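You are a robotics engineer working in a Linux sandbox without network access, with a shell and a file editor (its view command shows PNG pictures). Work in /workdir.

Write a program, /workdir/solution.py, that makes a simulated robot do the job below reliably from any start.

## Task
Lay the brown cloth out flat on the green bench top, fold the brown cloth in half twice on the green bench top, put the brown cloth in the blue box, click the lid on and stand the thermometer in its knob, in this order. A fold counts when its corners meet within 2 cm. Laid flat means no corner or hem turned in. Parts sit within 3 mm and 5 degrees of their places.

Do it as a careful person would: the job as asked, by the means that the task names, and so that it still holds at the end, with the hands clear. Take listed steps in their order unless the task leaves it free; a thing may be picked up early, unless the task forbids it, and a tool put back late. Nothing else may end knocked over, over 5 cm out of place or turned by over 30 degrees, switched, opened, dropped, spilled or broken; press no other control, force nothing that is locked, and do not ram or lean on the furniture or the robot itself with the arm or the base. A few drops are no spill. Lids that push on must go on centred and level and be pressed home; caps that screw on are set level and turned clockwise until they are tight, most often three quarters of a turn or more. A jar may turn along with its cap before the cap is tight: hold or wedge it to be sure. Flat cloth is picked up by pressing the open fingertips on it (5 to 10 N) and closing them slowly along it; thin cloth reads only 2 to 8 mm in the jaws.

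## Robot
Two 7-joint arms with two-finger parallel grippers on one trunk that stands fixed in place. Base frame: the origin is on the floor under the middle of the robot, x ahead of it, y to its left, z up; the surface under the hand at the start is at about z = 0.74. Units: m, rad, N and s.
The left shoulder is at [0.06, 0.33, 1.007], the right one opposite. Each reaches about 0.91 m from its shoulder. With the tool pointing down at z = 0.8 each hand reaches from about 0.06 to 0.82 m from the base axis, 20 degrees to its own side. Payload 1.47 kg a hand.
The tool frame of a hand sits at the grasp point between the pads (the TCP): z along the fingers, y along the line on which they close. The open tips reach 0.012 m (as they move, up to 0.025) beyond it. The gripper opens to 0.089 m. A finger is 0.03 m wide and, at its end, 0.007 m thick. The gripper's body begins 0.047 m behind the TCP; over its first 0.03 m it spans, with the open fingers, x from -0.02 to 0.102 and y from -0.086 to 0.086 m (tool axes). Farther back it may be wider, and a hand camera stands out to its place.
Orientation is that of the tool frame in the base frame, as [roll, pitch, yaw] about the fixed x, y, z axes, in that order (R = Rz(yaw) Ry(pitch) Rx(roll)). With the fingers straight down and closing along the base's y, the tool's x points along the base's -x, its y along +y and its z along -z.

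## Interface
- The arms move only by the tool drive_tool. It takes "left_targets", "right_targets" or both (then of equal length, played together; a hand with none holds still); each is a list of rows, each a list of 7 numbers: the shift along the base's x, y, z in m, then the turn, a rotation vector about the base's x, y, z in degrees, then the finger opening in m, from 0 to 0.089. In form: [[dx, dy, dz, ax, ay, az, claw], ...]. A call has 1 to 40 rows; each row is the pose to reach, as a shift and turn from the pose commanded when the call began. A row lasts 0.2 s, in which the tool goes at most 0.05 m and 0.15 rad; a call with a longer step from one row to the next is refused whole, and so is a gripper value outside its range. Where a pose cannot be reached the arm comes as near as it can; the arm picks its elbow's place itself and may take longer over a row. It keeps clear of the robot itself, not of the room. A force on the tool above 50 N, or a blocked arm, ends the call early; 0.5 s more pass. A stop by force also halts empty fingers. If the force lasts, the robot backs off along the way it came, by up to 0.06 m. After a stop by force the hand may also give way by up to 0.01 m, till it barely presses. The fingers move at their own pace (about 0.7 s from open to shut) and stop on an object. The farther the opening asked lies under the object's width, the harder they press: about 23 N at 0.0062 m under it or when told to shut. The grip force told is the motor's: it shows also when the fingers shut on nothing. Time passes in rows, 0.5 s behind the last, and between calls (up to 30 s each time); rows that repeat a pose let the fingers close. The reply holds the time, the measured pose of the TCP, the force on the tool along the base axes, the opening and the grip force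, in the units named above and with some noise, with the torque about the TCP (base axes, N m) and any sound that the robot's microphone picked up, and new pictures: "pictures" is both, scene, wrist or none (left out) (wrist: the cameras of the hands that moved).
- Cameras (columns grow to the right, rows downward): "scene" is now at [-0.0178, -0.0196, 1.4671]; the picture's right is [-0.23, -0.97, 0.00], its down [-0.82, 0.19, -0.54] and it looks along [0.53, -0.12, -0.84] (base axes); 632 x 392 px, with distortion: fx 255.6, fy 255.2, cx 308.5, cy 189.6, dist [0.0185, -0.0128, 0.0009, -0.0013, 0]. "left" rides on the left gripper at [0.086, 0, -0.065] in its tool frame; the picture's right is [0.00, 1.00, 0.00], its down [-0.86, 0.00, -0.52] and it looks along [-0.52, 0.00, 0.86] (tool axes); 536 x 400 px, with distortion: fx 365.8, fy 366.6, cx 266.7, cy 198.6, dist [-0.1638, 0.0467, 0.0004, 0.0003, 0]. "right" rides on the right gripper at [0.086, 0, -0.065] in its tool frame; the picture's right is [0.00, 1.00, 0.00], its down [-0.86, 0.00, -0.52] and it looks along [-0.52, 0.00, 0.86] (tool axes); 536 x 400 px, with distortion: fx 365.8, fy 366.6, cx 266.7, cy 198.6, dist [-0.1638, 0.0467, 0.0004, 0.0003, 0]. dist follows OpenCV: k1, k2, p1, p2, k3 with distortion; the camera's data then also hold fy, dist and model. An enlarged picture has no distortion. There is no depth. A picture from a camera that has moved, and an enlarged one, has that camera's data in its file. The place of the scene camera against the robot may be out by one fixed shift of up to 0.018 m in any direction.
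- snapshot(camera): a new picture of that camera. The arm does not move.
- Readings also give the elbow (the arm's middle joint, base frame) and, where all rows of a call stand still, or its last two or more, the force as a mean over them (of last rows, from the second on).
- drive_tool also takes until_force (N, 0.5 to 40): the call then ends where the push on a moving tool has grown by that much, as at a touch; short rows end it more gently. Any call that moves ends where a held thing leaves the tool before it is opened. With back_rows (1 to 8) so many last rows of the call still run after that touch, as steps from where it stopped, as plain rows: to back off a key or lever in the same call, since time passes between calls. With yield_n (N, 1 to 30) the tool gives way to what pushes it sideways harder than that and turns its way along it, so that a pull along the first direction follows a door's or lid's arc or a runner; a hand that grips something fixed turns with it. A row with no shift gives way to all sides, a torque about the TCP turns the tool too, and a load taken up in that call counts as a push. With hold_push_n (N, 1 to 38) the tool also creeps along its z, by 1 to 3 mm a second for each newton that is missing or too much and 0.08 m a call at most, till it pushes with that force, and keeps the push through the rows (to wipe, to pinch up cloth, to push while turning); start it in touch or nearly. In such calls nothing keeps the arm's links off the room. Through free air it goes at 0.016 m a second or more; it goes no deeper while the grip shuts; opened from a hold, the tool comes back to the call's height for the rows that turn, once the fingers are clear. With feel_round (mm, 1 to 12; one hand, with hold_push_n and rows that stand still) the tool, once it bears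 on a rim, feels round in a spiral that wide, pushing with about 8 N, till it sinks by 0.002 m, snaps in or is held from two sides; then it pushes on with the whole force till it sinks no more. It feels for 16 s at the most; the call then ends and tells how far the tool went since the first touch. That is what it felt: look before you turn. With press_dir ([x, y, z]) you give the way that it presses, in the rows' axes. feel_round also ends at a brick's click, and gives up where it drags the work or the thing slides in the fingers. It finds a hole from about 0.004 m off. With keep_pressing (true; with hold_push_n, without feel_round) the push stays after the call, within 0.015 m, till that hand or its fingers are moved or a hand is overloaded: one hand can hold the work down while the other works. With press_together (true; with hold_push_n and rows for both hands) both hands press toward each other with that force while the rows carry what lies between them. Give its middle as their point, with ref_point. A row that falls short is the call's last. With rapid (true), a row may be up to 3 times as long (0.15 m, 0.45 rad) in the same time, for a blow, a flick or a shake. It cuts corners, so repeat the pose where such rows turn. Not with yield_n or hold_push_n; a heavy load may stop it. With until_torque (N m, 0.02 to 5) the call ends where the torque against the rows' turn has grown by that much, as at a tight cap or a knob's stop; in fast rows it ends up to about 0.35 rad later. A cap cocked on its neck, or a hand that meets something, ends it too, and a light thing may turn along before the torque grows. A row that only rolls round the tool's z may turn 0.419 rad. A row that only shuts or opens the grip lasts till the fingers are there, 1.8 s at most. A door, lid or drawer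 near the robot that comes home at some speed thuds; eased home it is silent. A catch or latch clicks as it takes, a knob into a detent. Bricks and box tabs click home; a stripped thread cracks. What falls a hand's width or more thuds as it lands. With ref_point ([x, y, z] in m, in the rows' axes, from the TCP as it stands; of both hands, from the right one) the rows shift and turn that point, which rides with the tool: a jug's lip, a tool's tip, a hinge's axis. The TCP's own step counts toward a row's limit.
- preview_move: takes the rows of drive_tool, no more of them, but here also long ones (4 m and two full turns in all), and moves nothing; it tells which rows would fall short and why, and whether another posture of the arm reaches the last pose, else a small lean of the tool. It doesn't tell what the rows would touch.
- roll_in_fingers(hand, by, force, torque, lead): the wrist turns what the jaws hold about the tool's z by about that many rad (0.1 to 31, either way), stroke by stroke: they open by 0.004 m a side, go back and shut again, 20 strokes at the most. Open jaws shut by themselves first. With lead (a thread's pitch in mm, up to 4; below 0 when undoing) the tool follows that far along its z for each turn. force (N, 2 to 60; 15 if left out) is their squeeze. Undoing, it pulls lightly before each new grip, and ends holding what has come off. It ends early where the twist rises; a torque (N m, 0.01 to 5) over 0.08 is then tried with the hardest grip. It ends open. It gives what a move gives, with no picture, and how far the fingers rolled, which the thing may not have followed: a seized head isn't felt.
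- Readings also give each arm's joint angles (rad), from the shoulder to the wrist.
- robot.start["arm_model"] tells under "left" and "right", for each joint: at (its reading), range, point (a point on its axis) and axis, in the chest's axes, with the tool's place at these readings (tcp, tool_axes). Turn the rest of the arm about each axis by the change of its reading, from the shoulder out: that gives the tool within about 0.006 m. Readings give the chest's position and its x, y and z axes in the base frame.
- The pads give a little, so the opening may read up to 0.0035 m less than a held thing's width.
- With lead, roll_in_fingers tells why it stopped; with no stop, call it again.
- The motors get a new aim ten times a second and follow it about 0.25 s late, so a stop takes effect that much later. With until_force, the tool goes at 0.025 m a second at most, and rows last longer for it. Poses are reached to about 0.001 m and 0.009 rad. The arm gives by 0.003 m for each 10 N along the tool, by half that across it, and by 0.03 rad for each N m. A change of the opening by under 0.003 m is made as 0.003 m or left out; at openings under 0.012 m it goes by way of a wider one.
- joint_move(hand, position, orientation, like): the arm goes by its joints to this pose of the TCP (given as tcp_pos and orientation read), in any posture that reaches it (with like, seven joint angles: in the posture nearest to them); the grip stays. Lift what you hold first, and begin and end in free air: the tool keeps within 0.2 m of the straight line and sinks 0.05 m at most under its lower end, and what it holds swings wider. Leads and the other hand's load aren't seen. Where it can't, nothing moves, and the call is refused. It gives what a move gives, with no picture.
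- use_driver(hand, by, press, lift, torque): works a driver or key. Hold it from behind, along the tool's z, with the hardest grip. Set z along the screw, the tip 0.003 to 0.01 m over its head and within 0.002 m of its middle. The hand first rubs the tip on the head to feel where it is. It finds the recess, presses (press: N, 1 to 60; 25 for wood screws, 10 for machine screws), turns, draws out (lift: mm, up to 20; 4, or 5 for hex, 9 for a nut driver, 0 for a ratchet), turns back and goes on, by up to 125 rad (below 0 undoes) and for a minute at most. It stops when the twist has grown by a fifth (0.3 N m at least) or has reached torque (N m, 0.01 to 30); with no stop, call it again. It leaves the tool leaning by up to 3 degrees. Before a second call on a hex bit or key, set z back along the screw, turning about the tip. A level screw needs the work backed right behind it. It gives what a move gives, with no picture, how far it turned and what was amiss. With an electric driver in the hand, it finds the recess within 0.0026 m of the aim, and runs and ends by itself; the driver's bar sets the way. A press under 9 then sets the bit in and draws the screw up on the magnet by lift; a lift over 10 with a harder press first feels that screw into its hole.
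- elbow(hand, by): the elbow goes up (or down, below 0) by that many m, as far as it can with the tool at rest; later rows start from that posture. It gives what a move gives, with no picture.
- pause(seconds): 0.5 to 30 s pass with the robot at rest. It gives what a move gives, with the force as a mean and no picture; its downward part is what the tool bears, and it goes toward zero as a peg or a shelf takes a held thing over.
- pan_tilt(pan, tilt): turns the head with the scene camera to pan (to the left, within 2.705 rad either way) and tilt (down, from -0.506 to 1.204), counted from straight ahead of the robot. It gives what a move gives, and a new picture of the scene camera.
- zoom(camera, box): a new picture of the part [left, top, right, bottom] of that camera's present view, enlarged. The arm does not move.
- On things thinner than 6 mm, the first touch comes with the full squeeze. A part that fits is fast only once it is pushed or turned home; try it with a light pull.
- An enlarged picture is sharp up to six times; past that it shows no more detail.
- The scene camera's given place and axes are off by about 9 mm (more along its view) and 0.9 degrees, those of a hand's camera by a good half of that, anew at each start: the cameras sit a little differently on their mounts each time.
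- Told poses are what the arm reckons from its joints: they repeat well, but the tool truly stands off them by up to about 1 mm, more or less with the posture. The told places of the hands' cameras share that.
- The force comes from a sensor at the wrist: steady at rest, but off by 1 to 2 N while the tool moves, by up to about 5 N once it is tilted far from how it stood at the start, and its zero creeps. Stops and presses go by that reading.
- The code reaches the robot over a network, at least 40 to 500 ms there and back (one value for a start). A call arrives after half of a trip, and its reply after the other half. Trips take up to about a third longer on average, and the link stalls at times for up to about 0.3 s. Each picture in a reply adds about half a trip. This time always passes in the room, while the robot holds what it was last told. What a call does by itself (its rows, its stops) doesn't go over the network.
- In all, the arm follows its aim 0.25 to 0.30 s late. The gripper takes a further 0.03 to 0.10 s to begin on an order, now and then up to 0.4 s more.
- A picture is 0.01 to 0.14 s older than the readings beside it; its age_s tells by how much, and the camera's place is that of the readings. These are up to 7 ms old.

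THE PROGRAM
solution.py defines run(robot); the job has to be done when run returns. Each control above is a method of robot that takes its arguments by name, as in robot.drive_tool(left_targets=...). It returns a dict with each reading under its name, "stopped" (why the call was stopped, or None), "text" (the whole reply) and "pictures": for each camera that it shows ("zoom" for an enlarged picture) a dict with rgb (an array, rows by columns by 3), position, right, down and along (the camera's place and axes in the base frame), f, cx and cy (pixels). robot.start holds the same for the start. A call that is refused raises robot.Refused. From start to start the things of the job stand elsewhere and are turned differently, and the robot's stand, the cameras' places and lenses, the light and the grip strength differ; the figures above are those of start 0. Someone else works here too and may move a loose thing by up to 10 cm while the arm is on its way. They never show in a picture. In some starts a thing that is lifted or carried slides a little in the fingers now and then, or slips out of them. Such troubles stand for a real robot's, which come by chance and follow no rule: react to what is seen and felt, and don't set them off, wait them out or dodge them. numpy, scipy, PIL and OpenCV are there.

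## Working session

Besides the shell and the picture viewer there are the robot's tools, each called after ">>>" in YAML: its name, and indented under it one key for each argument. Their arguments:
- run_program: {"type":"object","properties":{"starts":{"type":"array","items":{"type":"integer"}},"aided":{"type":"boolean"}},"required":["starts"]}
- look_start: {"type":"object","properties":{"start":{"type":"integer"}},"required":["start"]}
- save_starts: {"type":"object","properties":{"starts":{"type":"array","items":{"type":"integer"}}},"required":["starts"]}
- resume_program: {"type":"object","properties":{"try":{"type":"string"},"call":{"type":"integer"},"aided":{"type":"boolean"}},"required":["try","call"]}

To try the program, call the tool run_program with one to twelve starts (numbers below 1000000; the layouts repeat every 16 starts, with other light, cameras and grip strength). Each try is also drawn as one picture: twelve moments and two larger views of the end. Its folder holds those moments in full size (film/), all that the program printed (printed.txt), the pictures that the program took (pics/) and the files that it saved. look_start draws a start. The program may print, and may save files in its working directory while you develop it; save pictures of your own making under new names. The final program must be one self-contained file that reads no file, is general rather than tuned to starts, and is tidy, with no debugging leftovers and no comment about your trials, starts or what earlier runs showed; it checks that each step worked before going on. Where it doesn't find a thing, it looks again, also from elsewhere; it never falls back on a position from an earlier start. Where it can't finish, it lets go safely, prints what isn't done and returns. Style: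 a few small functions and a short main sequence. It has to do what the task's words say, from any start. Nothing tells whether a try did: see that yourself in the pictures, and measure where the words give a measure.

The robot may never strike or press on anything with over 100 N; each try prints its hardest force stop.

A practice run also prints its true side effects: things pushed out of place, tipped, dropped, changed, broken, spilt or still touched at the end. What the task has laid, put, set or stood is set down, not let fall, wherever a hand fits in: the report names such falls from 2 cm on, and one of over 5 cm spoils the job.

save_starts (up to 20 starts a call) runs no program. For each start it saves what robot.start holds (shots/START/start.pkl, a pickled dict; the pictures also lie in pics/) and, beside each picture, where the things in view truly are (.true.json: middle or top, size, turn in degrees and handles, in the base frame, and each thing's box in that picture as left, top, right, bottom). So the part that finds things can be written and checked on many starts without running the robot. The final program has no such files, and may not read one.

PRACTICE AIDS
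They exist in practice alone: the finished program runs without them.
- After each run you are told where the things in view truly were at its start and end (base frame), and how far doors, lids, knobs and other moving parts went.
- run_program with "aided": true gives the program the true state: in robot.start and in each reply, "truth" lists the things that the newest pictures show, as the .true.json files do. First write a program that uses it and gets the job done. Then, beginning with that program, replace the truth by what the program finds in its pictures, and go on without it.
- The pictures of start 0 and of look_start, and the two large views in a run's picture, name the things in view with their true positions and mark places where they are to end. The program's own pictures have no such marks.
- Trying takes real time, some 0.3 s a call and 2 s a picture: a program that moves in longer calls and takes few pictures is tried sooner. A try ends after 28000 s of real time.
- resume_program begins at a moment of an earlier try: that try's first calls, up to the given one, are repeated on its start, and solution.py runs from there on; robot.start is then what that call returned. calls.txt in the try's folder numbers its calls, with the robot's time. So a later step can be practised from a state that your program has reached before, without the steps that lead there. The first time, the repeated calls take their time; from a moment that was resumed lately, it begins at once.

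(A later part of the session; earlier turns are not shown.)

```bash
cd /workdir && cat dev/vision.py dev/outline.py dev/survey.py
```

```text
# ------------------------------------------------------------------ pictures

class View:
    """A picture with its camera; `mount` (shift, then turn, in camera axes) corrects the camera's told place."""

    def __init__(self, picture, camera, mount=np.zeros(6)):
        self.camera, self.rgb = camera, np.asarray(picture["rgb"])
        self.told = np.array(picture["position"], float), Rot.from_matrix(
            np.column_stack([picture[k] for k in ("right", "down", "along")])).as_matrix()
        f = picture["f"]
        self.lens = np.array([[f, 0, picture["cx"]], [0, picture.get("fy", f), picture["cy"]], [0, 0, 1.0]])
        self.dist = np.array(picture.get("dist", np.zeros(5)), float)
        self.correct(mount)
        smooth = cv2.GaussianBlur(self.rgb.astype(np.float32), (0, 0), 0.9) + 4
        red, blue = np.log(smooth[..., 0] / smooth[..., 1]), np.log(smooth[..., 2] / smooth[..., 1])
        greenish = (red < -0.1) & (blue < 0.02) & (red + blue < -0.25) & (smooth[..., 1] > 40)
        bench = np.median(smooth[greenish], axis=0) if greenish.mean() > 0.01 else np.array([105, 137, 118.0])
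        self.red, self.blue = red - np.log(bench[0] / bench[1]), blue - np.log(bench[2] / bench[1])
        self.bright = smooth[..., 1] / bench[1]

    def correct(self, mount):
        pos, axes = self.told
        self.pos, self.axes = pos + axes @ mount[:3], axes @ Rot.from_rotvec(mount[3:]).as_matrix()

    def mask(self, colour):
        red, blue, bright = self.red, self.blue, self.bright
        return {"green": (abs(red) < 0.12) & (abs(blue) < 0.16) & (bright > 0.3),
                "blue": (blue > 0.3) & (blue - red > 0.3),
                "brown": (red > 0.22) & (red - blue > 0.3) & (bright > 0.1),
                "white": (red > 0.12) & (abs(red - blue - 0.1) < 0.22) & (bright > 1.0)}[colour]

    def flat(self, pixels):
        """Pixels as points of the undistorted picture plane at distance 1."""
        pixels = np.asarray(pixels, float).reshape(-1, 1, 2)
        return cv2.undistortPointsIter(pixels, self.lens, self.dist, None, None, (3, 20, 1e-8)).reshape(-1, 2)

    def project(self, points):
        local = (np.atleast_2d(points) - self.pos) @ self.axes
        return local[:, :2] / local[:, 2:]

    def pixels(self, points):
        rays = np.column_stack([self.project(points), np.ones(len(np.atleast_2d(points)))])
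        return cv2.projectPoints(rays, np.zeros(3), np.zeros(3), self.lens, self.dist)[0].reshape(-1, 2)

    def on_plane(self, pixels, z):
        """Where the rays through these pixels meet the level plane at height z, as x and y."""
        flat = self.flat(pixels)
        rays = np.column_stack([flat, np.ones(len(flat))]) @ self.axes.T
        return (self.pos + rays * ((z - self.pos[2]) / np.minimum(rays[:, 2:], -1e-3)))[:, :2]

    def region(self, points):
        """The mask of the pixels that the hull of these points covers."""
        mask = np.zeros(self.rgb.shape[:2], np.uint8)
        cv2.fillConvexPoly(mask, cv2.convexHull(np.clip(self.pixels(points), -5e3, 5e3).astype(np.int32)), 1)
        return mask > 0


def grown(mask, by):
    kernel = cv2.getStructuringElement(cv2.MORPH_ELLIPSE, (2 * abs(by) + 1,) * 2)
    return (cv2.dilate if by > 0 else cv2.erode)(mask.astype(np.uint8), kernel) > 0


def blobs(mask, least=20):
    """The outer contours of a mask, the largest first."""
    found = cv2.findContours(mask.astype(np.uint8), cv2.RETR_EXTERNAL, cv2.CHAIN_APPROX_NONE)[0]
    return [c[:, 0] for c in sorted(found, key=cv2.contourArea, reverse=True) if cv2.contourArea(c) >= least]


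def sharpen(view, contour, weights):
    """Moves contour points along their normals to where the weighted colour falls off outward."""
    tangent = (np.roll(contour, -4, 0) - np.roll(contour, 4, 0)).astype(float)
    outward = tangent[:, ::-1] * [1, -1] / np.maximum(np.linalg.norm(tangent, axis=1, keepdims=True), 1e-6)
    outward *= np.sign(cv2.contourArea(contour, oriented=True))
    steps = np.arange(-3, 3.6, 0.5)
    where = (contour[:, None] + outward[:, None] * steps[:, None]).astype(np.float32)
    channel = cv2.GaussianBlur(view.rgb.astype(np.float32) @ np.float32(weights), (0, 0), 0.7)
    fall = np.maximum(-np.diff(cv2.remap(channel, where[..., 0], where[..., 1], cv2.INTER_LINEAR)), 0) ** 3 + 1e-6
    return contour + outward * (fall @ (steps[1:] - 0.25) / fall.sum(1))[:, None]


def edge_points(view, colour, weights, around):
    """Sub-pixel points where the largest blob of this colour, within the given points' hull, meets the bench."""
    found = blobs(grown(grown(view.mask(colour) & view.region(around), 2), -2), 100)
    if not found:
        raise Failed("nothing %s where it was expected" % colour)
    contour, (rows, columns) = found[0], view.rgb.shape[:2]
    keep = grown(grown(view.mask("green"), -2), 7)[contour[:, 1], contour[:, 0]]
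    keep &= (contour.min(1) > 4) & (contour[:, 0] < columns - 5) & (contour[:, 1] < rows - 5)
    return view.flat(sharpen(view, contour, weights)[keep][::3])


def square(place, side, *heights):
    """The corners of a square at place (x, y, yaw in degrees), at each of these heights."""
    corners = [place[:2] + side / np.sqrt(2) * direction(place[2] + 45 + 90 * k) for k in range(4)]
    return np.array([at(c, z) for z in heights for c in corners])


def outside(view, points, solid):
    """How far, in pixels, picture-plane points lie outside the silhouette of a convex solid."""
    shown = view.project(solid)
    hull = shown[cv2.convexHull(shown.astype(np.float32), returnPoints=False)[:, 0]]
    normals = (np.roll(hull, -1, 0) - hull)[:, ::-1] * [1, -1]
    normals /= np.maximum(np.linalg.norm(normals, axis=1, keepdims=True), 1e-12)
    return (points @ normals.T - (hull * normals).sum(1)).max(1) * view.lens[0, 0]


# ------------------------------------------------------------------ the cloth's outline

SPACING = 0.002


def cloth_outline(view):
    """The cloth's outline on the bench, counter-clockwise, a point every SPACING; None if it isn't in view."""
    found = blobs(grown(grown(view.mask("brown"), 2), -2), 300)
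    if not found:
        return None
    line = view.on_plane(sharpen(view, found[0], (1, -1, 0)), BENCH + 0.002)
    line = gaussian_filter1d(line, 1.5, axis=0, mode="wrap")
    if cv2.contourArea(np.float32(line), oriented=True) < 0:
        line = line[::-1]
    line = np.vstack([line, line[:1]])
    run = np.r_[0, np.cumsum(np.linalg.norm(np.diff(line, axis=0), axis=1))]
    return np.column_stack([np.interp(np.arange(0, run[-1], SPACING), run, c) for c in line.T])


def bend(line, span):
    """The left turn, in degrees, between the chords to `span` points behind and ahead."""
    behind, ahead = line - np.roll(line, span, 0), np.roll(line, -span, 0) - line
    return wrapped(heading(ahead.T) - heading(behind.T))


def roughness(view, line):
    """For each outline point, how strongly the shading changes just inside it: about 0 on flat cloth, 1 on folds."""
    shade = np.log(cv2.GaussianBlur(view.rgb[..., 0].astype(np.float32), (0, 0), 1.5) + 4)
    scale = view.lens[0, 0] / np.linalg.norm(view.pos - at(line.mean(0), BENCH)) / 1000
    creases = np.hypot(*np.gradient(shade)) * scale * grown(view.mask("brown"), -4)
    chord = np.roll(line, -5, 0) - np.roll(line, 5, 0)
    inward = across(chord.T).T / np.maximum(np.linalg.norm(chord, axis=1, keepdims=True), 1e-6)
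    samples = []
    for depth in np.arange(0.004, 0.026, 0.002):
        where = view.pixels(np.column_stack([line + depth * inward, np.full(len(line), BENCH)])).astype(np.float32)
        samples.append(cv2.remap(creases.astype(np.float32), where[None, :, 0], where[None, :, 1], cv2.INTER_LINEAR)[0])
    return np.minimum(gaussian_filter1d(np.max(samples, axis=0), 3, mode="wrap") / 0.08, 1)


def tips(line, rough):
    """The outline's outward tips, each with its two edges' directions and how unlike a free corner it looks."""
    turning = bend(line, 8)
    found = []
    for i in np.flatnonzero((turning > 30) & (turning == maximum_filter1d(turning, 17, mode="wrap"))):
        point = lambda k: line[(i + k) % len(line)]
        ahead, behind = unit(point(14) - point(3)), unit(point(-14) - point(-3))
        angle = np.degrees(np.arccos(ahead @ behind))
        crooked = sum(np.degrees(np.arccos(np.clip(unit(point(24 * s) - point(13 * s)) @ e, -1, 1)))
                      for s, e in ((1, ahead), (-1, behind)))
        doubt = abs(angle - 90) / 45 + min(crooked, 60) / 120 + 1.5 * rough[np.arange(i - 15, i + 16) % len(line)].mean()
        found.append(SimpleNamespace(index=i, pos=point(0), ahead=ahead, behind=behind, doubt=doubt))
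    return found


def quadrangle(line):
    """The four-sided figure that the outline's straight stretches make, counter-clockwise."""
    rough = cv2.boxPoints(cv2.minAreaRect(np.float32(line))).astype(float)
    rough = rough[np.argsort(heading((rough - rough.mean(0)).T))]
    sides = []
    for a, b in zip(rough, np.roll(rough, -1, 0)):
        along, inward = (line - a) @ (b - a) / np.sum((b - a) ** 2), (line - a) @ across(unit(b - a))
        near = line[(abs(along - 0.5) < 0.42) & (inward < 0.04)]
        if len(near) < 10:
            return rough
        fit = cv2.fitLine(np.float32(near * 1000), cv2.DIST_HUBER, 1.5, 0.01, 0.01)[:, 0]
        sides.append(np.r_[across(fit[:2]), across(fit[:2]) @ fit[2:] / 1000])
    pairs = np.stack([np.roll(sides, 1, 0), sides], 1)
    return np.linalg.solve(pairs[..., :2], pairs[..., 2:])[..., 0]


def shape_of(view, line):
    """The cloth as it lies: its outline, the fitted corners, and how well it fills that figure."""
    corners = quadrangle(line)
    sides = np.linalg.norm(np.roll(corners, -1, 0) - corners, axis=1)
    off = np.array([cv2.pointPolygonTest(np.float32(corners), (float(x), float(y)), True) for x, y in line])
    blunt = np.array([np.linalg.norm(line - c, axis=1).min() for c in corners])
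    return SimpleNamespace(rough=roughness(view, line), line=line, corners=corners, sides=sides, middle=corners.mean(0), blunt=blunt,
                           ragged=np.abs(off).max(), area=cv2.contourArea(np.float32(line)))

# ------------------------------------------------------------------ finding the things

BOX_SIDE, BOX_RIM, BOX_FILL = 0.222, 0.102, 0.058
LID_SIDE, LID_PLATE, LID_HEIGHT = 0.23, (0.008, 0.012), 0.04
SOLIDS = {"box": (BOX_SIDE, BENCH, BENCH + BOX_RIM), "lid": (LID_SIDE, BENCH + LID_PLATE[0], BENCH + LID_PLATE[1])}
COLOURS = {"box": ("blue", (0, -1, 1)), "lid": ("white", (1, 0, 0))}


def solid(name, place, margin=0.0):
    side, *heights = SOLIDS[name]
    return square(place, side + 2 * margin, *heights)


def edges_of(view, name, place, margin=0.04):
    return edge_points(view, *COLOURS[name], solid(name, place, margin))


def robust_fit(residuals, start, scale):
    for loss, width in (("soft_l1", 5.0), ("cauchy", 0.5)):
        start = least_squares(residuals, start, loss=loss, f_scale=width, x_scale=scale, max_nfev=40).x
    return start


def fit_place(name, sightings, guess):
    """The x, y and yaw at which the thing's silhouette fits these (view, edge points) best, and the misfit."""
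    residuals = lambda place: np.concatenate([outside(v, points, solid(name, place)) for v, points in sightings])
    fits = [robust_fit(residuals, np.r_[guess[:2], guess[2] + turn], [0.01, 0.01, 5]) for turn in (0, 45)]
    best = min(fits, key=lambda place: np.abs(residuals(place)).mean())
    return best, np.median(np.abs(residuals(best)))


def bench_outline(view):
    found = blobs(grown(view.mask("green"), -1), 2000)
    if not found:
        raise Failed("the bench is not in view")
    outline = view.on_plane(found[0], BENCH)
    return cv2.boxPoints(cv2.minAreaRect(np.float32(outline))).astype(float)


def spot(view, name, bench):
    """The rough middle of the box (the largest blue thing) or of the lid (a small blue thing on white)."""
    above = view.region([at(p, BENCH) for p in bench])
    for contour in blobs(grown(view.mask("blue") & above, 1), 15):
        z = BENCH + (0.06 if name == "box" else 0.026)
        middle, radius = cv2.minEnclosingCircle(np.float32(view.on_plane(contour, z)))
        if name == "box" and radius > 0.1:
            return np.r_[middle, 0]
        around = view.region(square(np.r_[middle, 0], 0.15, BENCH))
        if name == "lid" and radius < 0.05 and view.mask("white")[around].mean() > 0.45:
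            return np.r_[middle, 0]
    raise Failed("the %s is not in view" % name)


def locate(rig, world, name, scene=None):
    """Finds the box or the lid in an enlarged scene picture; gives its place and the sighting."""
    scene = scene or rig.look("scene")
    guess = spot(scene, name, world.bench)
    view = rig.zoom(scene, solid(name, guess, 0.07))
    sighting = view, edges_of(view, name, guess, 0.08)
    return fit_place(name, [sighting], guess)[0], sighting


def eye_pose(hand, target, distance, yaw, lean=(0, 0)):
    """The pose whose camera sees the target from that distance, above the fingers in the picture."""
    pose = Pose([0, 0, 0], yaw, lean)
    camera = target - distance * pose.rot.apply([-np.sin(0.40), 0, np.cos(0.40)])
    return pose.but(pos=camera - pose.rot.apply([0.086, 0, -0.065]))


def reach_lean(hand, point, spare=0.0):
    """How far the fingers must point away from the shoulder to reach a point."""
    away = point[:2] - [0.06, 0.33 * SIDE[hand]]
    upright = 0.69 - 2.0 * max(point[2] - 0.9, 0) ** 2
    return unit(away) * np.clip((np.linalg.norm(away) + spare - upright) / 0.0038, 0, 45)


def calibrate(rig, places, sightings):
    """Fits the three cameras' mounts together with the places of box and lid; gives the worst view's misfit."""
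    cameras, names = list(rig.mounts), list(places)
    spread = np.concatenate([[0.012] * 6 if c == "scene" else [0.004] * 3 + [0.006] * 3 for c in cameras])

    def misfits(x):
        for name, view, points in sightings:
            view.correct(x[:18].reshape(3, 6)[cameras.index(view.camera)])
            yield outside(view, points, solid(name, x[18:].reshape(2, 3)[names.index(name)]))

    x = robust_fit(lambda x: np.concatenate([*misfits(x), x[:18] / spread]),
                   np.concatenate([np.zeros(18), *places.values()]), np.r_[spread, [0.005, 0.005, 1] * 2])
    rig.mounts = dict(zip(cameras, x[:18].reshape(3, 6)))
    places.update(zip(names, x[18:].reshape(2, 3)))
    return max(np.median(np.abs(m)) for m in misfits(x))


def survey(rig):
    """Finds bench, box and lid, and calibrates the cameras on them."""
    scene = rig.look("scene")
    world = SimpleNamespace(bench=bench_outline(scene))
    places, sightings = {}, []
    for name in SOLIDS:
        places[name], sighting = locate(rig, world, name, scene)
        sightings.append((name, *sighting))
    watched = {"left": ("lid", 0.34), "right": ("box", 0.34)}
    for yaw in (180, 90, 0):
        poses = {}
        for hand, (name, distance) in watched.items():
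            target = at(places[name], SOLIDS[name][2])
            lean = reach_lean(hand, at(target, 1.05), 0.03) * 0.7
            poses[hand] = eye_pose(hand, target, distance, yaw * SIDE[hand], lean)
        rig.move(poses, rest=2, pictures="wrist")
        for hand, (name, _) in watched.items():
            view = View(rig.last["pictures"][hand], hand)
            sightings.append((name, view, edges_of(view, name, places[name], 0.05)))
    misfit = calibrate(rig, places, sightings)
    dbg("calibrated", misfit, places, rig.mounts)  #DBG
    if misfit > 1.0:
        raise Failed("the pictures of box and lid do not agree")
    scene.correct(rig.mounts["scene"])
    world.bench, world.box, world.lid = bench_outline(scene), places["box"], places["lid"]
    return world
```

```bash
cd /workdir && cat dev/cloth.py dev/lid.py dev/e8.py dev/dbg.py
```

```text
# ------------------------------------------------------------------ handling the cloth

CLOTH = 0.32
TIP = 0.025            # how far nearly shut fingertips reach beyond the TCP
FINGER = 0.03          # a finger's width


def see_cloth(rig, world):
    """The cloth's shape in an enlarged scene picture."""
    scene = rig.look("scene")
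    found = blobs(scene.mask("brown") & grown(scene.region([at(p, BENCH) for p in world.bench]), 8), 100)
    if not found:
        raise Failed("the cloth is not in view")
    points = scene.on_plane(found[0], BENCH)
    view = rig.zoom(scene, [at(p, BENCH) for d in range(0, 360, 90) for p in points + 0.025 * direction(d)])
    cloth = shape_of(view, cloth_outline(view))
    dbg_cloth(); dbg_save("cloth", (view, cloth.line, TRUTH.get("brown cloth")))  #DBG
    dbg("   SEEN sides", cloth.sides, "blunt", cloth.blunt, "ragged %.4f area %.3f" % (cloth.ragged, cloth.area / CLOTH ** 2))  #DBG
    return cloth


def footprint(pose):
    """The hand and its camera, seen from above, as points round their outline."""
    half = 0.048 + pose.grip / 2
    shape = [(-0.04, -0.03), (-0.02, -half), (0.02, -half), (0.112, -0.025), (0.112, 0.025), (0.02, half),
             (-0.02, half), (-0.04, 0.03)]
    return pose.rot.apply([(x, y, -0.07) for x, y in shape])[:, :2] + pose.pos[:2]


def gap(a, b):
    """The distance between two convex outlines; below zero where they overlap."""
    ways = np.array([direction(d) for d in range(0, 360, 5)]).T
    return ((a @ ways).min(0) - (b @ ways).max(0)).max()


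def stretch_of(hand, point):
    return np.linalg.norm(point[:2] - [0.06, 0.33 * SIDE[hand]])


def nip(point, closing, jaw=0.036, turn=0.0, slide=(0, 0)):
    """A pinch: where, along which line, how wide, how the hand is to turn later, and how it slides as it shuts."""
    return SimpleNamespace(point=point, closing=closing, jaw=jaw, turn=turn, slide=np.array(slide, float),
                           aside=np.zeros(3), pose=None)


def scoop(edge, inward, bite, turn=0.0):
    """A pinch that takes all layers: one finger holds them down, the other pushes their edge toward it."""
    jaw = bite + 0.012
    return nip(edge + (bite - jaw / 2) * inward, inward, jaw, turn, jaw / 2 * inward)


def aim(world, nips):
    """Gives each pinch its pose, turned off its line no more than clearance needs; returns a cost."""
    box = square(world.box, BOX_SIDE, 0)[:, :2]
    options = []
    for hand, n in nips.items():
        options.append([])
        for off, flip in itertools.product((0, 15, -15, 30, -30, 45, -45, 90), (90, -90)):
            pose = Pose(at(n.point, BENCH + TIP), wrist_yaw(hand, heading(n.closing) + flip + off), grip=n.jaw)
            twist = max(abs(yaw - 150 * SIDE[hand]) for yaw in (pose.yaw, pose.yaw + n.turn))
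            cost = abs(off) / 45 + abs(pose.yaw + n.turn - 90 * SIDE[hand]) / 400 + max(0, twist - 160) / 5
            room = min(gap(footprint(p), box) for p in (pose, pose.moved(n.aside)))
            options[-1].append((cost + 200 * max(0, 0.012 - room), pose, footprint(pose.moved(n.aside))))

    def total(choice):
        near = gap(choice[0][2], choice[1][2]) if len(choice) > 1 else 1
        return sum(c[0] for c in choice) + 200 * max(0, 0.012 - near)

    best = min(itertools.product(*options), key=total)
    for n, (_, pose, _) in zip(nips.values(), best):
        n.pose = pose
    return total(best)


def press(rig, strokes, force):
    """Keeps the fingertips pressed down while each hand goes through its (x shift, y shift, opening) rows."""
    rig.call("drive_tool", hold_push_n=force,
             pictures="wrist" if P.get("pics") else "none",  #DBG
             **{h + "_targets": [[float(x), float(y), 0, 0, 0, 0, float(g)] for x, y, g in rows]
                for h, rows in strokes.items()})
    rig.grip.update({h: rows[-1][2] for h, rows in strokes.items()})


def holds_cloth(rig, hand):
    return rig.width(hand) > 0.001


def pinch(rig, nips):
    """Presses the open fingertips on the cloth and closes them along it; tries again where nothing is caught."""
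    rig.go({h: [n.pose.but(pos=at(n.point, 0.93)), n.pose.moved([0, 0, 0.04])] for h, n in nips.items()})
    for force, wider in ((8, 0), (10, 0.006), (10, 0.012)):
        rig.go({h: [n.pose.moved([0, 0, dz], grip=n.jaw + wider) for dz in (0.02, 0.005)] for h, n in nips.items()},
               step=0.012)
        press(rig, {h: [(0, 0, n.jaw + wider)] * 7 for h, n in nips.items()}, force)
        press(rig, {h: [(*(k * n.slide), (1 - k) * (n.jaw + wider)) for k in np.r_[1:9, 8] / 8]
                    for h, n in nips.items()}, force)
        nips = {h: n for h, n in nips.items() if not holds_cloth(rig, h)}
        if not nips:
            return
        rig.go({h: [rig.pose(h).moved([0, 0, dz], grip=0.016) for dz in (0.005, 0.02)] for h in nips}, step=0.01)
    raise Failed("the fingers do not catch the cloth")


def hang_and_lay(rig, nips, turn, end, way, length, lean={}, floor=BENCH, clear=0.02, widest=0.01):
    """Lifts the pinched cloth till it hangs, turns it, and lays it along `way` with the held edge ending at `end`."""
    now = {h: rig.pose(h) for h in nips}
    middle = np.mean([p.pos[:2] for p in now.values()], axis=0)
    half = np.linalg.norm(next(iter(now.values())).pos[:2] - middle)

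    def held(xy, height, part=1.0, tilt=0):
        poses = {}
        for h, p in now.items():
            pos = at(xy + half * direction(heading(p.pos[:2] - middle) + part * turn), floor + TIP + height)
            slant = reach_lean(h, pos)
            slant = slant - way * max(0, tilt * lean.get(h, 0) + slant @ way) * (tilt * lean.get(h, 0) > 0)
            poses[h] = Pose(pos, p.yaw + part * nips[h].turn, slant, 0.0)
        return poses

    def through(*steps):
        return {h: [s[h] for s in steps] for h in now}

    start, top, low = end - way * (length + 0.04), length + clear, BENCH - floor
    rig.go(through(held(middle, low + 0.04, 0), held(middle, top - 0.04, 0),
                   *[held(middle + k * (start - middle), top, k) for k in (0.25, 0.5, 0.75, 1)]), step=0.025, rest=2)
    if not all(holds_cloth(rig, h) for h in now):
        dbg("LOST")  #DBG
    elif len(now) > 1:
        half += widest
        rig.move(held(start, top), step=0.005, until_force=2.5)
        half = np.linalg.norm(rig.pose("left").pos - rig.pose("right").pos) / 2 - 0.002
        dbg("half", half)  #DBG
    if P.get("pics"): rig.look("scene")  #DBG
    rig.go(through(held(start + way * 0.02, length - 0.02), held(end - way * 0.04, 0.02, tilt=1),
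                   held(end, 0.006, tilt=1)), step=0.02,
           pictures="wrist" if P.get("pics") else "none",  #DBG
           )


def smooth_out(rig, strokes):
    """Opens the fingers while they press lightly and draw along {hand: (shift, opening)}, then lifts them."""
    press(rig, {h: [(0, 0, 0)] * 3 + [(*(k * shift), min(1, 0.3 + k) * jaw) for k in np.arange(1, 9) / 8]
                for h, (shift, jaw) in strokes.items()}, 3)
    rig.go({h: rig.pose(h).moved([0, 0, 0.06]) for h in strokes}, step=0.02)


def slip_off(rig, shifts):
    """Opens the fingers a little and draws them off the standing crease, so that it falls their way."""
    poses = {h: rig.pose(h).but(grip=0.018) for h in shifts}
    rig.go(poses, rest=2, pictures="wrist" if P.get("pics") else "none")
    rig.go({h: [p.moved(at(shifts[h], 0.004)), p.moved(at(shifts[h], 0.06))] for h, p in poses.items()}, step=0.012)


# ------------------------------------------------------------------ spreading and folding

def end_nip(cloth, tip, sense):
    """The pinch for one end of a hem that leaves the tip in this sense, and the hem's direction there."""
    if tip.doubt < 1.0:
        inward = unit(tip.ahead + tip.behind)
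        return nip(tip.pos + 0.036 * inward, across(inward), 0.04), tip.ahead if sense > 0 else tip.behind
    point = lambda k: cloth.line[(tip.index + sense * k) % len(cloth.line)]
    hem = unit(point(32) - point(12))
    return nip(point(22) + 0.014 * sense * across(hem), hem), hem


def hem_plans(world, cloth, avoid):
    """Ways to take the cloth by both ends of one hem, as (cost, pinches, turn, way), the likeliest first."""
    line, plans = cloth.line, []
    hull = cv2.convexHull(np.float32(line))
    notch = np.array([cv2.pointPolygonTest(hull, (float(x), float(y)), True) for x, y in line])
    for a, b in itertools.permutations(tips(line, cloth.rough), 2):
        between = np.arange(a.index, a.index + (b.index - a.index) % len(line)) % len(line)
        length = len(between) * SPACING
        cost = min(a.doubt, 1.8) + min(b.doubt, 1.8) + abs(length - 0.29) * 8
        cost += 60 * notch[between].max() + 6 * cloth.rough[between].mean()
        cost += sum(0.6 for t in (a, b) for p in avoid if np.linalg.norm(t.pos - p) < 0.06)
        ends = end_nip(cloth, a, 1), end_nip(cloth, b, -1)
        span = ends[0][0].point - ends[1][0].point
        if length > 0.45 or np.linalg.norm(span) < 0.08:
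            continue
        for hands, way in ((("left", "right"), -1), (("right", "left"), 1)):
            nips = {h: nip(n.point, n.closing, n.jaw) for h, (n, _) in zip(hands, ends)}
            turn = wrapped(90 - heading(nips["left"].point - nips["right"].point))
            for h, (_, hem) in zip(hands, ends):
                nips[h].turn = turn + wrapped(-90 * SIDE[h] - heading(hem) - turn)
            if np.linalg.norm(span) < 0.175:
                first = int(b.doubt < a.doubt)
                nips[hands[first]].aside = at((0.18 * unit(span) - span) * (1 - 2 * first), 0.04)
            reach = max(stretch_of(h, n.point) for h, n in nips.items())
            if abs(turn) < 115 and reach < 0.73:
                plans.append((cost + reach + abs(turn) / 300, nips, turn, np.array([way, 0.0])))
    plans = [(cost + aim(world, nips), nips, *rest) for cost, nips, *rest in sorted(plans, key=lambda p: p[0])[:6]]
    return sorted(plans, key=lambda p: p[0])


def lies_flat(cloth):
    return (cloth.sides.min() > CLOTH - 0.012 and np.ptp(cloth.sides) < 0.012 and cloth.blunt.max() < 0.007
            and cloth.ragged < 0.007)


def spread_once(rig, world, cloth, avoid):
    """Hangs the cloth from a hem and lays it out; gives the places where the hands let go."""
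    plans = hem_plans(world, cloth, avoid)
    dbg("plans", [(round(c, 2), n["left"].point, n["right"].point, int(t), w[0]) for c, n, t, w in plans[:3]])  #DBG
    if not plans:
        raise Failed("no hem of the cloth can be reached")
    _, nips, turn, way = plans[0]
    for hand, n in nips.items():
        if n.aside.any():
            pinch(rig, {hand: n})
            rig.go({hand: [n.pose.moved(n.aside * k, grip=0.0) for k in ([0, 0, 0.5], 1)]}, step=0.02)
    pinch(rig, {h: n for h, n in nips.items() if not n.aside.any()})
    half = np.linalg.norm((rig.pose("left").pos - rig.pose("right").pos)[:2]) / 2
    hang_and_lay(rig, nips, turn, world.cloth_place + way * 0.115, way, 0.29, widest=max(0.148 - half, 0.003))
    smooth_out(rig, {h: (0.022 * way + [0, 0.008 * SIDE[h]], n.jaw) for h, n in nips.items()})
    return [rig.pose(h).pos[:2] for h in SIDE]


def side_middles(cloth, toward):
    """The middles of the cloth's side that faces this way, and of the opposite one."""
    middles = (cloth.corners + np.roll(cloth.corners, -1, 0)) / 2
    first = np.argmax((middles - cloth.middle) @ toward / np.linalg.norm(middles - cloth.middle, axis=1))
    return middles[first], middles[first - 2]


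def first_fold(rig, world, cloth):
    """Lifts the cloth by its middle line, so that the halves hang together, and lays them down."""
    left, right = side_middles(cloth, [0, 1])
    bar, way = unit(left - right), direction(120)
    turn = wrapped(30 - heading(bar))
    nips = {"left": nip(left - 0.016 * bar, across(bar), 0.03, turn), "right": nip(right + 0.016 * bar, across(bar), 0.03, turn)}
    aim(world, nips)
    pinch(rig, nips)
    hang_and_lay(rig, nips, turn, world.cloth_place + way * 0.065, way, 0.15, lean={"left": 25, "right": 25})
    slip_off(rig, {h: 0.035 * way for h in SIDE})


def second_fold(rig, world, cloth):
    """The same across the first fold: the left hand pinches the crease, the right one scoops both hems."""
    crease, hems = side_middles(cloth, direction(120))
    bar, way = unit(crease - hems), np.array([-1.0, 0])
    turn = wrapped(90 - heading(bar))
    nips = {"left": nip(crease - 0.011 * bar, across(bar), 0.036, turn),
            "right": scoop(hems - P["shift"] * across(bar), bar, P["bite"], turn)}
    aim(world, nips)
    pinch(rig, nips)
    hang_and_lay(rig, nips, turn, world.cloth_place + way * 0.06, way, 0.15, lean={"left": 25}, widest=0.004)
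    slip_off(rig, {"left": 0.035 * way, "right": np.array([0, -0.02])})


def box_cloth(rig, world, cloth):
    """Takes the folded cloth by its second crease and lays it in the box."""
    crease, hems = side_middles(cloth, [-1, 0])
    inward, way = unit(hems - crease), direction(wrapped(world.box[2], 90) - 90)
    nips = {"right": scoop(crease, inward, P["bite4"], wrapped(heading(-way) - heading(inward)))}
    aim(world, nips)
    pinch(rig, nips)
    hang_and_lay(rig, nips, 0, world.box[:2] + way * 0.058, way, 0.13, floor=BENCH + BOX_FILL, clear=0.09)
    slip_off(rig, {"right": 0.008 * way})

# ------------------------------------------------------------------ the lid

KNOB = 0.031


def small_things(world, scene):
    """Outlines, on the bench, of what stands there besides box, lid and cloth."""
    inner = world.bench.mean(0) + (world.bench - world.bench.mean(0)) * 0.97
    mask = scene.region([at(p, BENCH) for p in inner]) & ~scene.mask("green") & ~grown(scene.mask("brown"), 3)
    for name in SOLIDS:
        mask &= ~scene.region(solid(name, getattr(world, name), 0.012))
    outlines = [scene.on_plane(c, BENCH) for c in blobs(grown(grown(mask, -1), 1), 25)]
    return [o for o in outlines if np.ptp(o, axis=0).max() < 0.22]


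def on_bench(world, points, margin):
    return all(cv2.pointPolygonTest(np.float32(world.bench), (float(p[0]), float(p[1])), True) > margin for p in points)


def knob_grip(hand, place, foot=BENCH, yaw=None):
    """The pose that holds the lid by its knob, leaning about the closing line if the reach calls for it."""
    point = at(place, foot + LID_PLATE[1] + TIP + 0.004)
    lean = reach_lean(hand, point)
    if np.linalg.norm(lean) > 0:
        yaw = wrist_yaw(hand, heading(lean) + 180)
    point[2] += 0.012 * np.sin(np.radians(np.linalg.norm(lean)))
    return Pose(point - at(unit(lean + 1e-9), 0) * 0.015 * np.sin(np.radians(np.linalg.norm(lean))), yaw, lean, 0.06)


def take_lid(rig, world, hand, yaw):
    grip = knob_grip(hand, world.lid, yaw=yaw)
    rig.go({hand: [grip.but(pos=at(grip.pos, 0.93)), grip.moved([0, 0, 0.05])]})
    rig.go({hand: grip}, step=0.02)
    rig.go({hand: grip.but(grip=0.0)}, rest=3)
    if abs(rig.width(hand) - KNOB) > 0.006:
        raise Failed("the knob is not in the fingers")
    return grip.but(grip=0.0)


def shift_lid(rig, world, place, obstacles):
    """Carries the lid low over the bench with the left hand and sets it down at a new place."""
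    grip = take_lid(rig, world, "left", 150)
    swept = np.vstack([solid("lid", p)[:, :2] for p in (world.lid, place)])
    lift = np.array([0, 0, 0.012 if all(gap(swept, o) > 0.01 for o in obstacles) else 0.058])
    turn = Rot.from_euler("z", place[2] - world.lid[2], degrees=True)
    goal = Pose(at(place, 0) + turn.apply(grip.pos - at(world.lid, 0)), grip.yaw + place[2] - world.lid[2],
                turn.apply(at(grip.lean, 0))[:2], 0.0)
    rig.go({"left": [grip.moved(lift), goal.moved(lift), goal.moved([0, 0, 0.006])]}, step=0.025)
    rig.move({"left": goal.moved([0, 0, -0.006])}, step=0.004, until_force=3)
    here = rig.pose("left").but(grip=0.06)
    rig.go({"left": here}, rest=2)
    rig.go({"left": here.moved([0, 0, 0.06])})


def clear_lid(rig, world):
    """Moves the lid aside if it lies where the cloth is to be spread."""
    needed = square(np.r_[world.cloth_place + [0.02, 0], 0], CLOTH + 0.12, 0)[:, :2]
    if gap(solid("lid", world.lid)[:, :2], needed) > 0:
        return
    obstacles = small_things(world, rig.look("scene"))
    options = []
    for dx, dy, yaw in itertools.product(np.arange(-0.12, 0.2, 0.02), np.arange(0, 0.36, 0.02),
                                         (world.lid[2], 90 * round(world.lid[2] / 90))):
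        place = np.r_[world.lid[:2] + [dx, dy], yaw]
        corners = solid("lid", place)[:, :2]
        if on_bench(world, corners, 0.005) and stretch_of("left", place) < 0.7:
            crowded = sum(max(0, 0.02 - gap(corners, o)) for o in obstacles) * 5 + max(0, 0.015 - gap(corners, needed))
            options.append((20 * crowded + np.hypot(dx, dy) + abs(yaw - world.lid[2]) / 1000, place))
    place = min(options, key=lambda o: o[0])[1]
    dbg("lid to", place, [o.mean(0) for o in obstacles])  #DBG
    shift_lid(rig, world, place, obstacles)
    rig.park("left")
    world.lid = locate(rig, world, "lid")[0]


P=dict(shift=0.012,bite=0.026,bite4=0.026,pics=False)
def run(robot):
    rig=Rig(robot); dbg_truth(robot.start)
    for h in SIDE: rig.reset_posture(h)
    world=survey(rig)
    world.cloth_place=np.array([max(0.38,world.bench[:,0].min()+0.05)+0.16, world.box[1]+0.111+0.09+0.16])
    rig.park()
    clear_lid(rig,world)
    dbg_state(rig,world)
    avoid=[]
    for k in range(4):
        cloth=see_cloth(rig,world)
        if lies_flat(cloth) or k==3: break
        try:
            avoid=spread_once(rig,world,cloth,avoid)
        except Failed as e:
            dbg('FAILED',e); rig.move({h:rig.pose(h).but(grip=0.03) for h in SIDE},rest=2)
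        rig.park()
    print('real',_time.time()-_T0)

# ---- debug
import time as _time, pickle as _pickle
_T0=_time.time(); TRUTH={}; _N=[0]
np.set_printoptions(precision=4,suppress=True,linewidth=200)
def dbg(*a):
    with open('log.txt','a') as f: print(*a,file=f)
def dbg_truth(r):
    for t in r.get('truth',[]) or []:
        if 'centre' in t or t['name'] not in TRUTH: TRUTH[t['name']]=t
def dbg_call(s,name,args):
    r=s.last; dbg_truth(r)
    import sys
    f=sys._getframe(2); names=[]
    while f and len(names)<3 and f.f_code.co_name!='run':
        if f.f_code.co_name not in('move','call'): names.append(f.f_code.co_name)
        f=f.f_back
    o=f"[{s.robot._n}] {'<'.join(names)} {name if name!='drive_tool' else ''} t={r['time_s']:.1f}"
    for h in('left','right'):
        if h+'_targets' in args or args.get('hand')==h:
            p=s.pose(h)
            o+=f" | {h[0]} {r[h+'_tcp_pos']} y{p.yaw:.0f} l{np.round(p.lean).astype(int).tolist()} F{r[h+'_contact_force']} w{r[h+'_grip_width']}"+(f" q{np.round(r[h+'_joint angles'],1).tolist()}" if 'park' in names or 'reach' in (r['stopped'] or '') else '')
    extra=[l.replace("the force on the tool changed by as much as was asked; the commanded pose now lies on the row's line, as far along as the tool got","FORCE").replace("out of reach, approached as far as the arm can","SHORT").replace("; it has an f, cx and cy of its own","")[:260] for l in r['text'].split('\n') if not l.startswith(('left_','right_','time_s','chest','head pan','left joints','right joints'))]
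    dbg(o,*extra)
def dbg_save(name,obj):
    _N[0]+=1
    obj=[dict(rgb=o.rgb,told=o.told,lens=o.lens,dist=o.dist,pos=o.pos,axes=o.axes,camera=o.camera) if type(o).__name__=='View' else o for o in obj]
    with open(f'{_N[0]:03d}_{name}.pkl','wb') as f: _pickle.dump(obj,f)
def dbg_cloth(tag=''):
    c=TRUTH.get('brown cloth')
    if c: dbg('   TRUE cloth',tag,c['own_corners'],c['lies_open'],c['top_z'])

def dbg_state(rig,world):
    dbg('STATE',repr({'world':{k:np.asarray(v).tolist() for k,v in vars(world).items()},'mounts':{k:v.tolist() for k,v in rig.mounts.items()}}))
def dbg_resume(robot,S):
    rig=Rig(robot); dbg_truth(robot.start); rig.mounts={k:np.array(v) for k,v in S['mounts'].items()}
    for h in SIDE:
        rig.grip[h]=0.0 if robot.start[h+'_gripper_force']>5 else min(OPEN,robot.start[h+'_grip_width'])
    return rig,SimpleNamespace(**{k:np.array(v) for k,v in S['world'].items()})
```

```bash
cd /workdir && cat tops.py dev/off.py lg.sh && ls runs | tr '\n' ' ' && nproc && python3 tops.py 4 420 runs/015_start7 runs/015_start8 runs/015_start9 runs/015_start12; grep -h "TRUE\|SEEN\|plans\|half\|FAILED" runs/015_start8/log.txt | cut -c1-330
```

```text
exec(open('/workdir/dev/off.py').read())
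cols=int(sys.argv[1]); n=int(sys.argv[2]); T=[]
for d in sys.argv[3:]:
    fs=sorted(glob.glob(d+'/*_cloth.pkl')) if os.path.isdir(d) else [d]
    for f in fs:
        v,line,tr=load(f); c=(line.min(0)+line.max(0))/2; half=max(0.12,np.ptp(line,axis=0).max()/2+0.02)
        im=topdown(v,c,half,n)
        if tr:
            for P in tr['own_corners']:
                cv2.circle(im,(int((c[1]+half-P[1])/(2*half)*n),int((c[0]+half-P[0])/(2*half)*n)),2,(255,0,0),-1)
        cv2.putText(im,f.split('/')[-2].split('_',1)[1]+' '+f.split('/')[-1][:3]+(' %.2f'%tr['lies_open'] if tr else ''),(3,14),0,0.45,(255,255,0),1); T.append(im)
tile(T,cols)
# offline helpers
import pickle,glob,sys,os
for f in ('core','dbg','vision','outline','survey','cloth','lid','thermo'):
    if os.path.exists(f'/workdir/dev/{f}.py'): exec(open(f'/workdir/dev/{f}.py').read())
dbg=print
def load_view(d):
    p=dict(rgb=d['rgb'],position=d['told'][0],right=d['told'][1][:,0],down=d['told'][1][:,1],along=d['told'][1][:,2],f=d['lens'][0,0],fy=d['lens'][1,1],cx=d['lens'][0,2],cy=d['lens'][1,2],dist=d['dist'])
    v=View(p,d['camera']); v.pos,v.axes=d['pos'],d['axes']; return v
def load(f):
    return [load_view(o) if isinstance(o,dict) and 'told' in o else o for o in pickle.load(open(f,'rb'))]
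def tile(T,cols,out='/workdir/pics/a.png',size=None):
    if size: T=[cv2.resize(t,size,interpolation=cv2.INTER_AREA) for t in T]
    while len(T)%cols: T.append(np.zeros_like(T[0]))
    cv2.imwrite(out,np.vstack([np.hstack(T[i:i+cols]) for i in range(0,len(T),cols)])[...,::-1])
def topdown(v,c,half=0.2,n=360,z=0.742):
    g=np.linspace(half,-half,n); X,Y=np.meshgrid(g+c[0],g+c[1],indexing='ij')
    px=v.pixels(np.c_[X.ravel(),Y.ravel(),np.full(n*n,z)]).reshape(n,n,2).astype(np.float32)
    return cv2.remap(v.rgb,px[...,0],px[...,1],cv2.INTER_LINEAR)
#!/bin/bash
# lg.sh run from to
awk -v a=$2 -v b=$3 'match($0,/^\[[0-9]+\]/){n=substr($0,2,RLENGTH-2)+0} n>=a&&n<=b' /workdir/runs/$1/log.txt | grep -v -e '^STATE' -e 'snapshot t=' -e 'zoom t=' | sed -e "s/the force on the tool changed by as much as was asked; the commanded pose now lies on the row's line, as far along as the tool got/FORCE/; s/out of reach, approached as far as the arm can/SHORT/; s/np.float64//g; s/array//g; s/, /,/g" | cut -c1-${4:-300}
002_start0 002_start1 002_start15 003_start4 004_start0 004_start1 004_start2 004_start3 005_start10 005_start11 005_start12 005_start13 005_start14 005_start15 005_start4 005_start5 005_start6 005_start7 005_start8 005_start9 006_start1 006_start4 006_start7 006_start8 007_start1 007_start4 007_start7 007_start8 008_start12 008_start4 008_start7 008_start8 009_start4 010_start4 011_start4 012_start4 013_start4 014_start4 015_start12 015_start7 015_start8 015_start9 2
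   TRUE cloth  [[0.457, 0.062, 0.741], [0.497, -0.005, 0.743], [0.279, 0.01, 0.741], [0.369, 0.16, 0.742]] 0.31 0.8
   SEEN sides [0.225  0.1529 0.2078 0.1864] blunt [0.0304 0.0311 0.009  0.0205] ragged 0.0364 area 0.334
plans [(np.float64(7.64), array([0.3577, 0.1249]), array([0.2913, 0.0108]), 30, np.float64(-1.0)), (np.float64(9.24), array([0.3577, 0.1249]), array([ 0.336 , -0.0171]), 8, np.float64(-1.0)), (np.float64(9.34), array([0.3577, 0.1249]), array([ 0.3845, -0.0351]), -9, np.float64(-1.0))]
half 0.1151581623276842
   TRUE cloth  [[0.612, 0.16, 0.741], [0.634, -0.054, 0.742], [0.396, -0.019, 0.741], [0.353, 0.22, 0.751]] 0.79 0.767
   SEEN sides [0.3025 0.2643 0.3287 0.2933] blunt [0.016  0.007  0.0296 0.0126] ragged 0.0243 area 0.831
plans [(np.float64(5.14), array([0.645 , 0.1573]), array([0.6677, 0.    ]), -8, np.float64(1.0)), (np.float64(5.3), array([0.645 , 0.1573]), array([0.3818, 0.1976]), 98, np.float64(-1.0)), (np.float64(6.48), array([0.3818, 0.1976]), array([0.3836, 0.0269]), 0, np.float64(-1.0))]
half 0.08766399779175586
   TRUE cloth  [[0.642, 0.198, 0.741], [0.654, -0.04, 0.741], [0.423, -0.038, 0.741], [0.423, 0.247, 0.744]] 0.73 0.767
   SEEN sides [0.3175 0.248  0.3138 0.2604] blunt [0.0231 0.0031 0.016  0.0163] ragged 0.0279 area 0.779
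plans [(np.float64(5.64), array([0.4224, 0.2109]), array([ 0.3967, -0.0012]), 6, np.float64(-1.0)), (np.float64(6.94), array([0.6786, 0.1661]), array([0.6658, 0.0032]), 4, np.float64(1.0)), (np.float64(7.48), array([0.6786, 0.1661]), array([ 0.681 , -0.0069]), 0, np.float64(1.0))]
half 0.10690387963704508
   TRUE cloth  [[0.64, 0.226, 0.741], [0.686, -0.043, 0.741], [0.417, -0.073, 0.741], [0.412, 0.233, 0.741]] 0.79 0.767
   SEEN sides [0.3206 0.2667 0.3183 0.2727] blunt [0.0117 0.0091 0.0125 0.0207] ragged 0.0181 area 0.839
```

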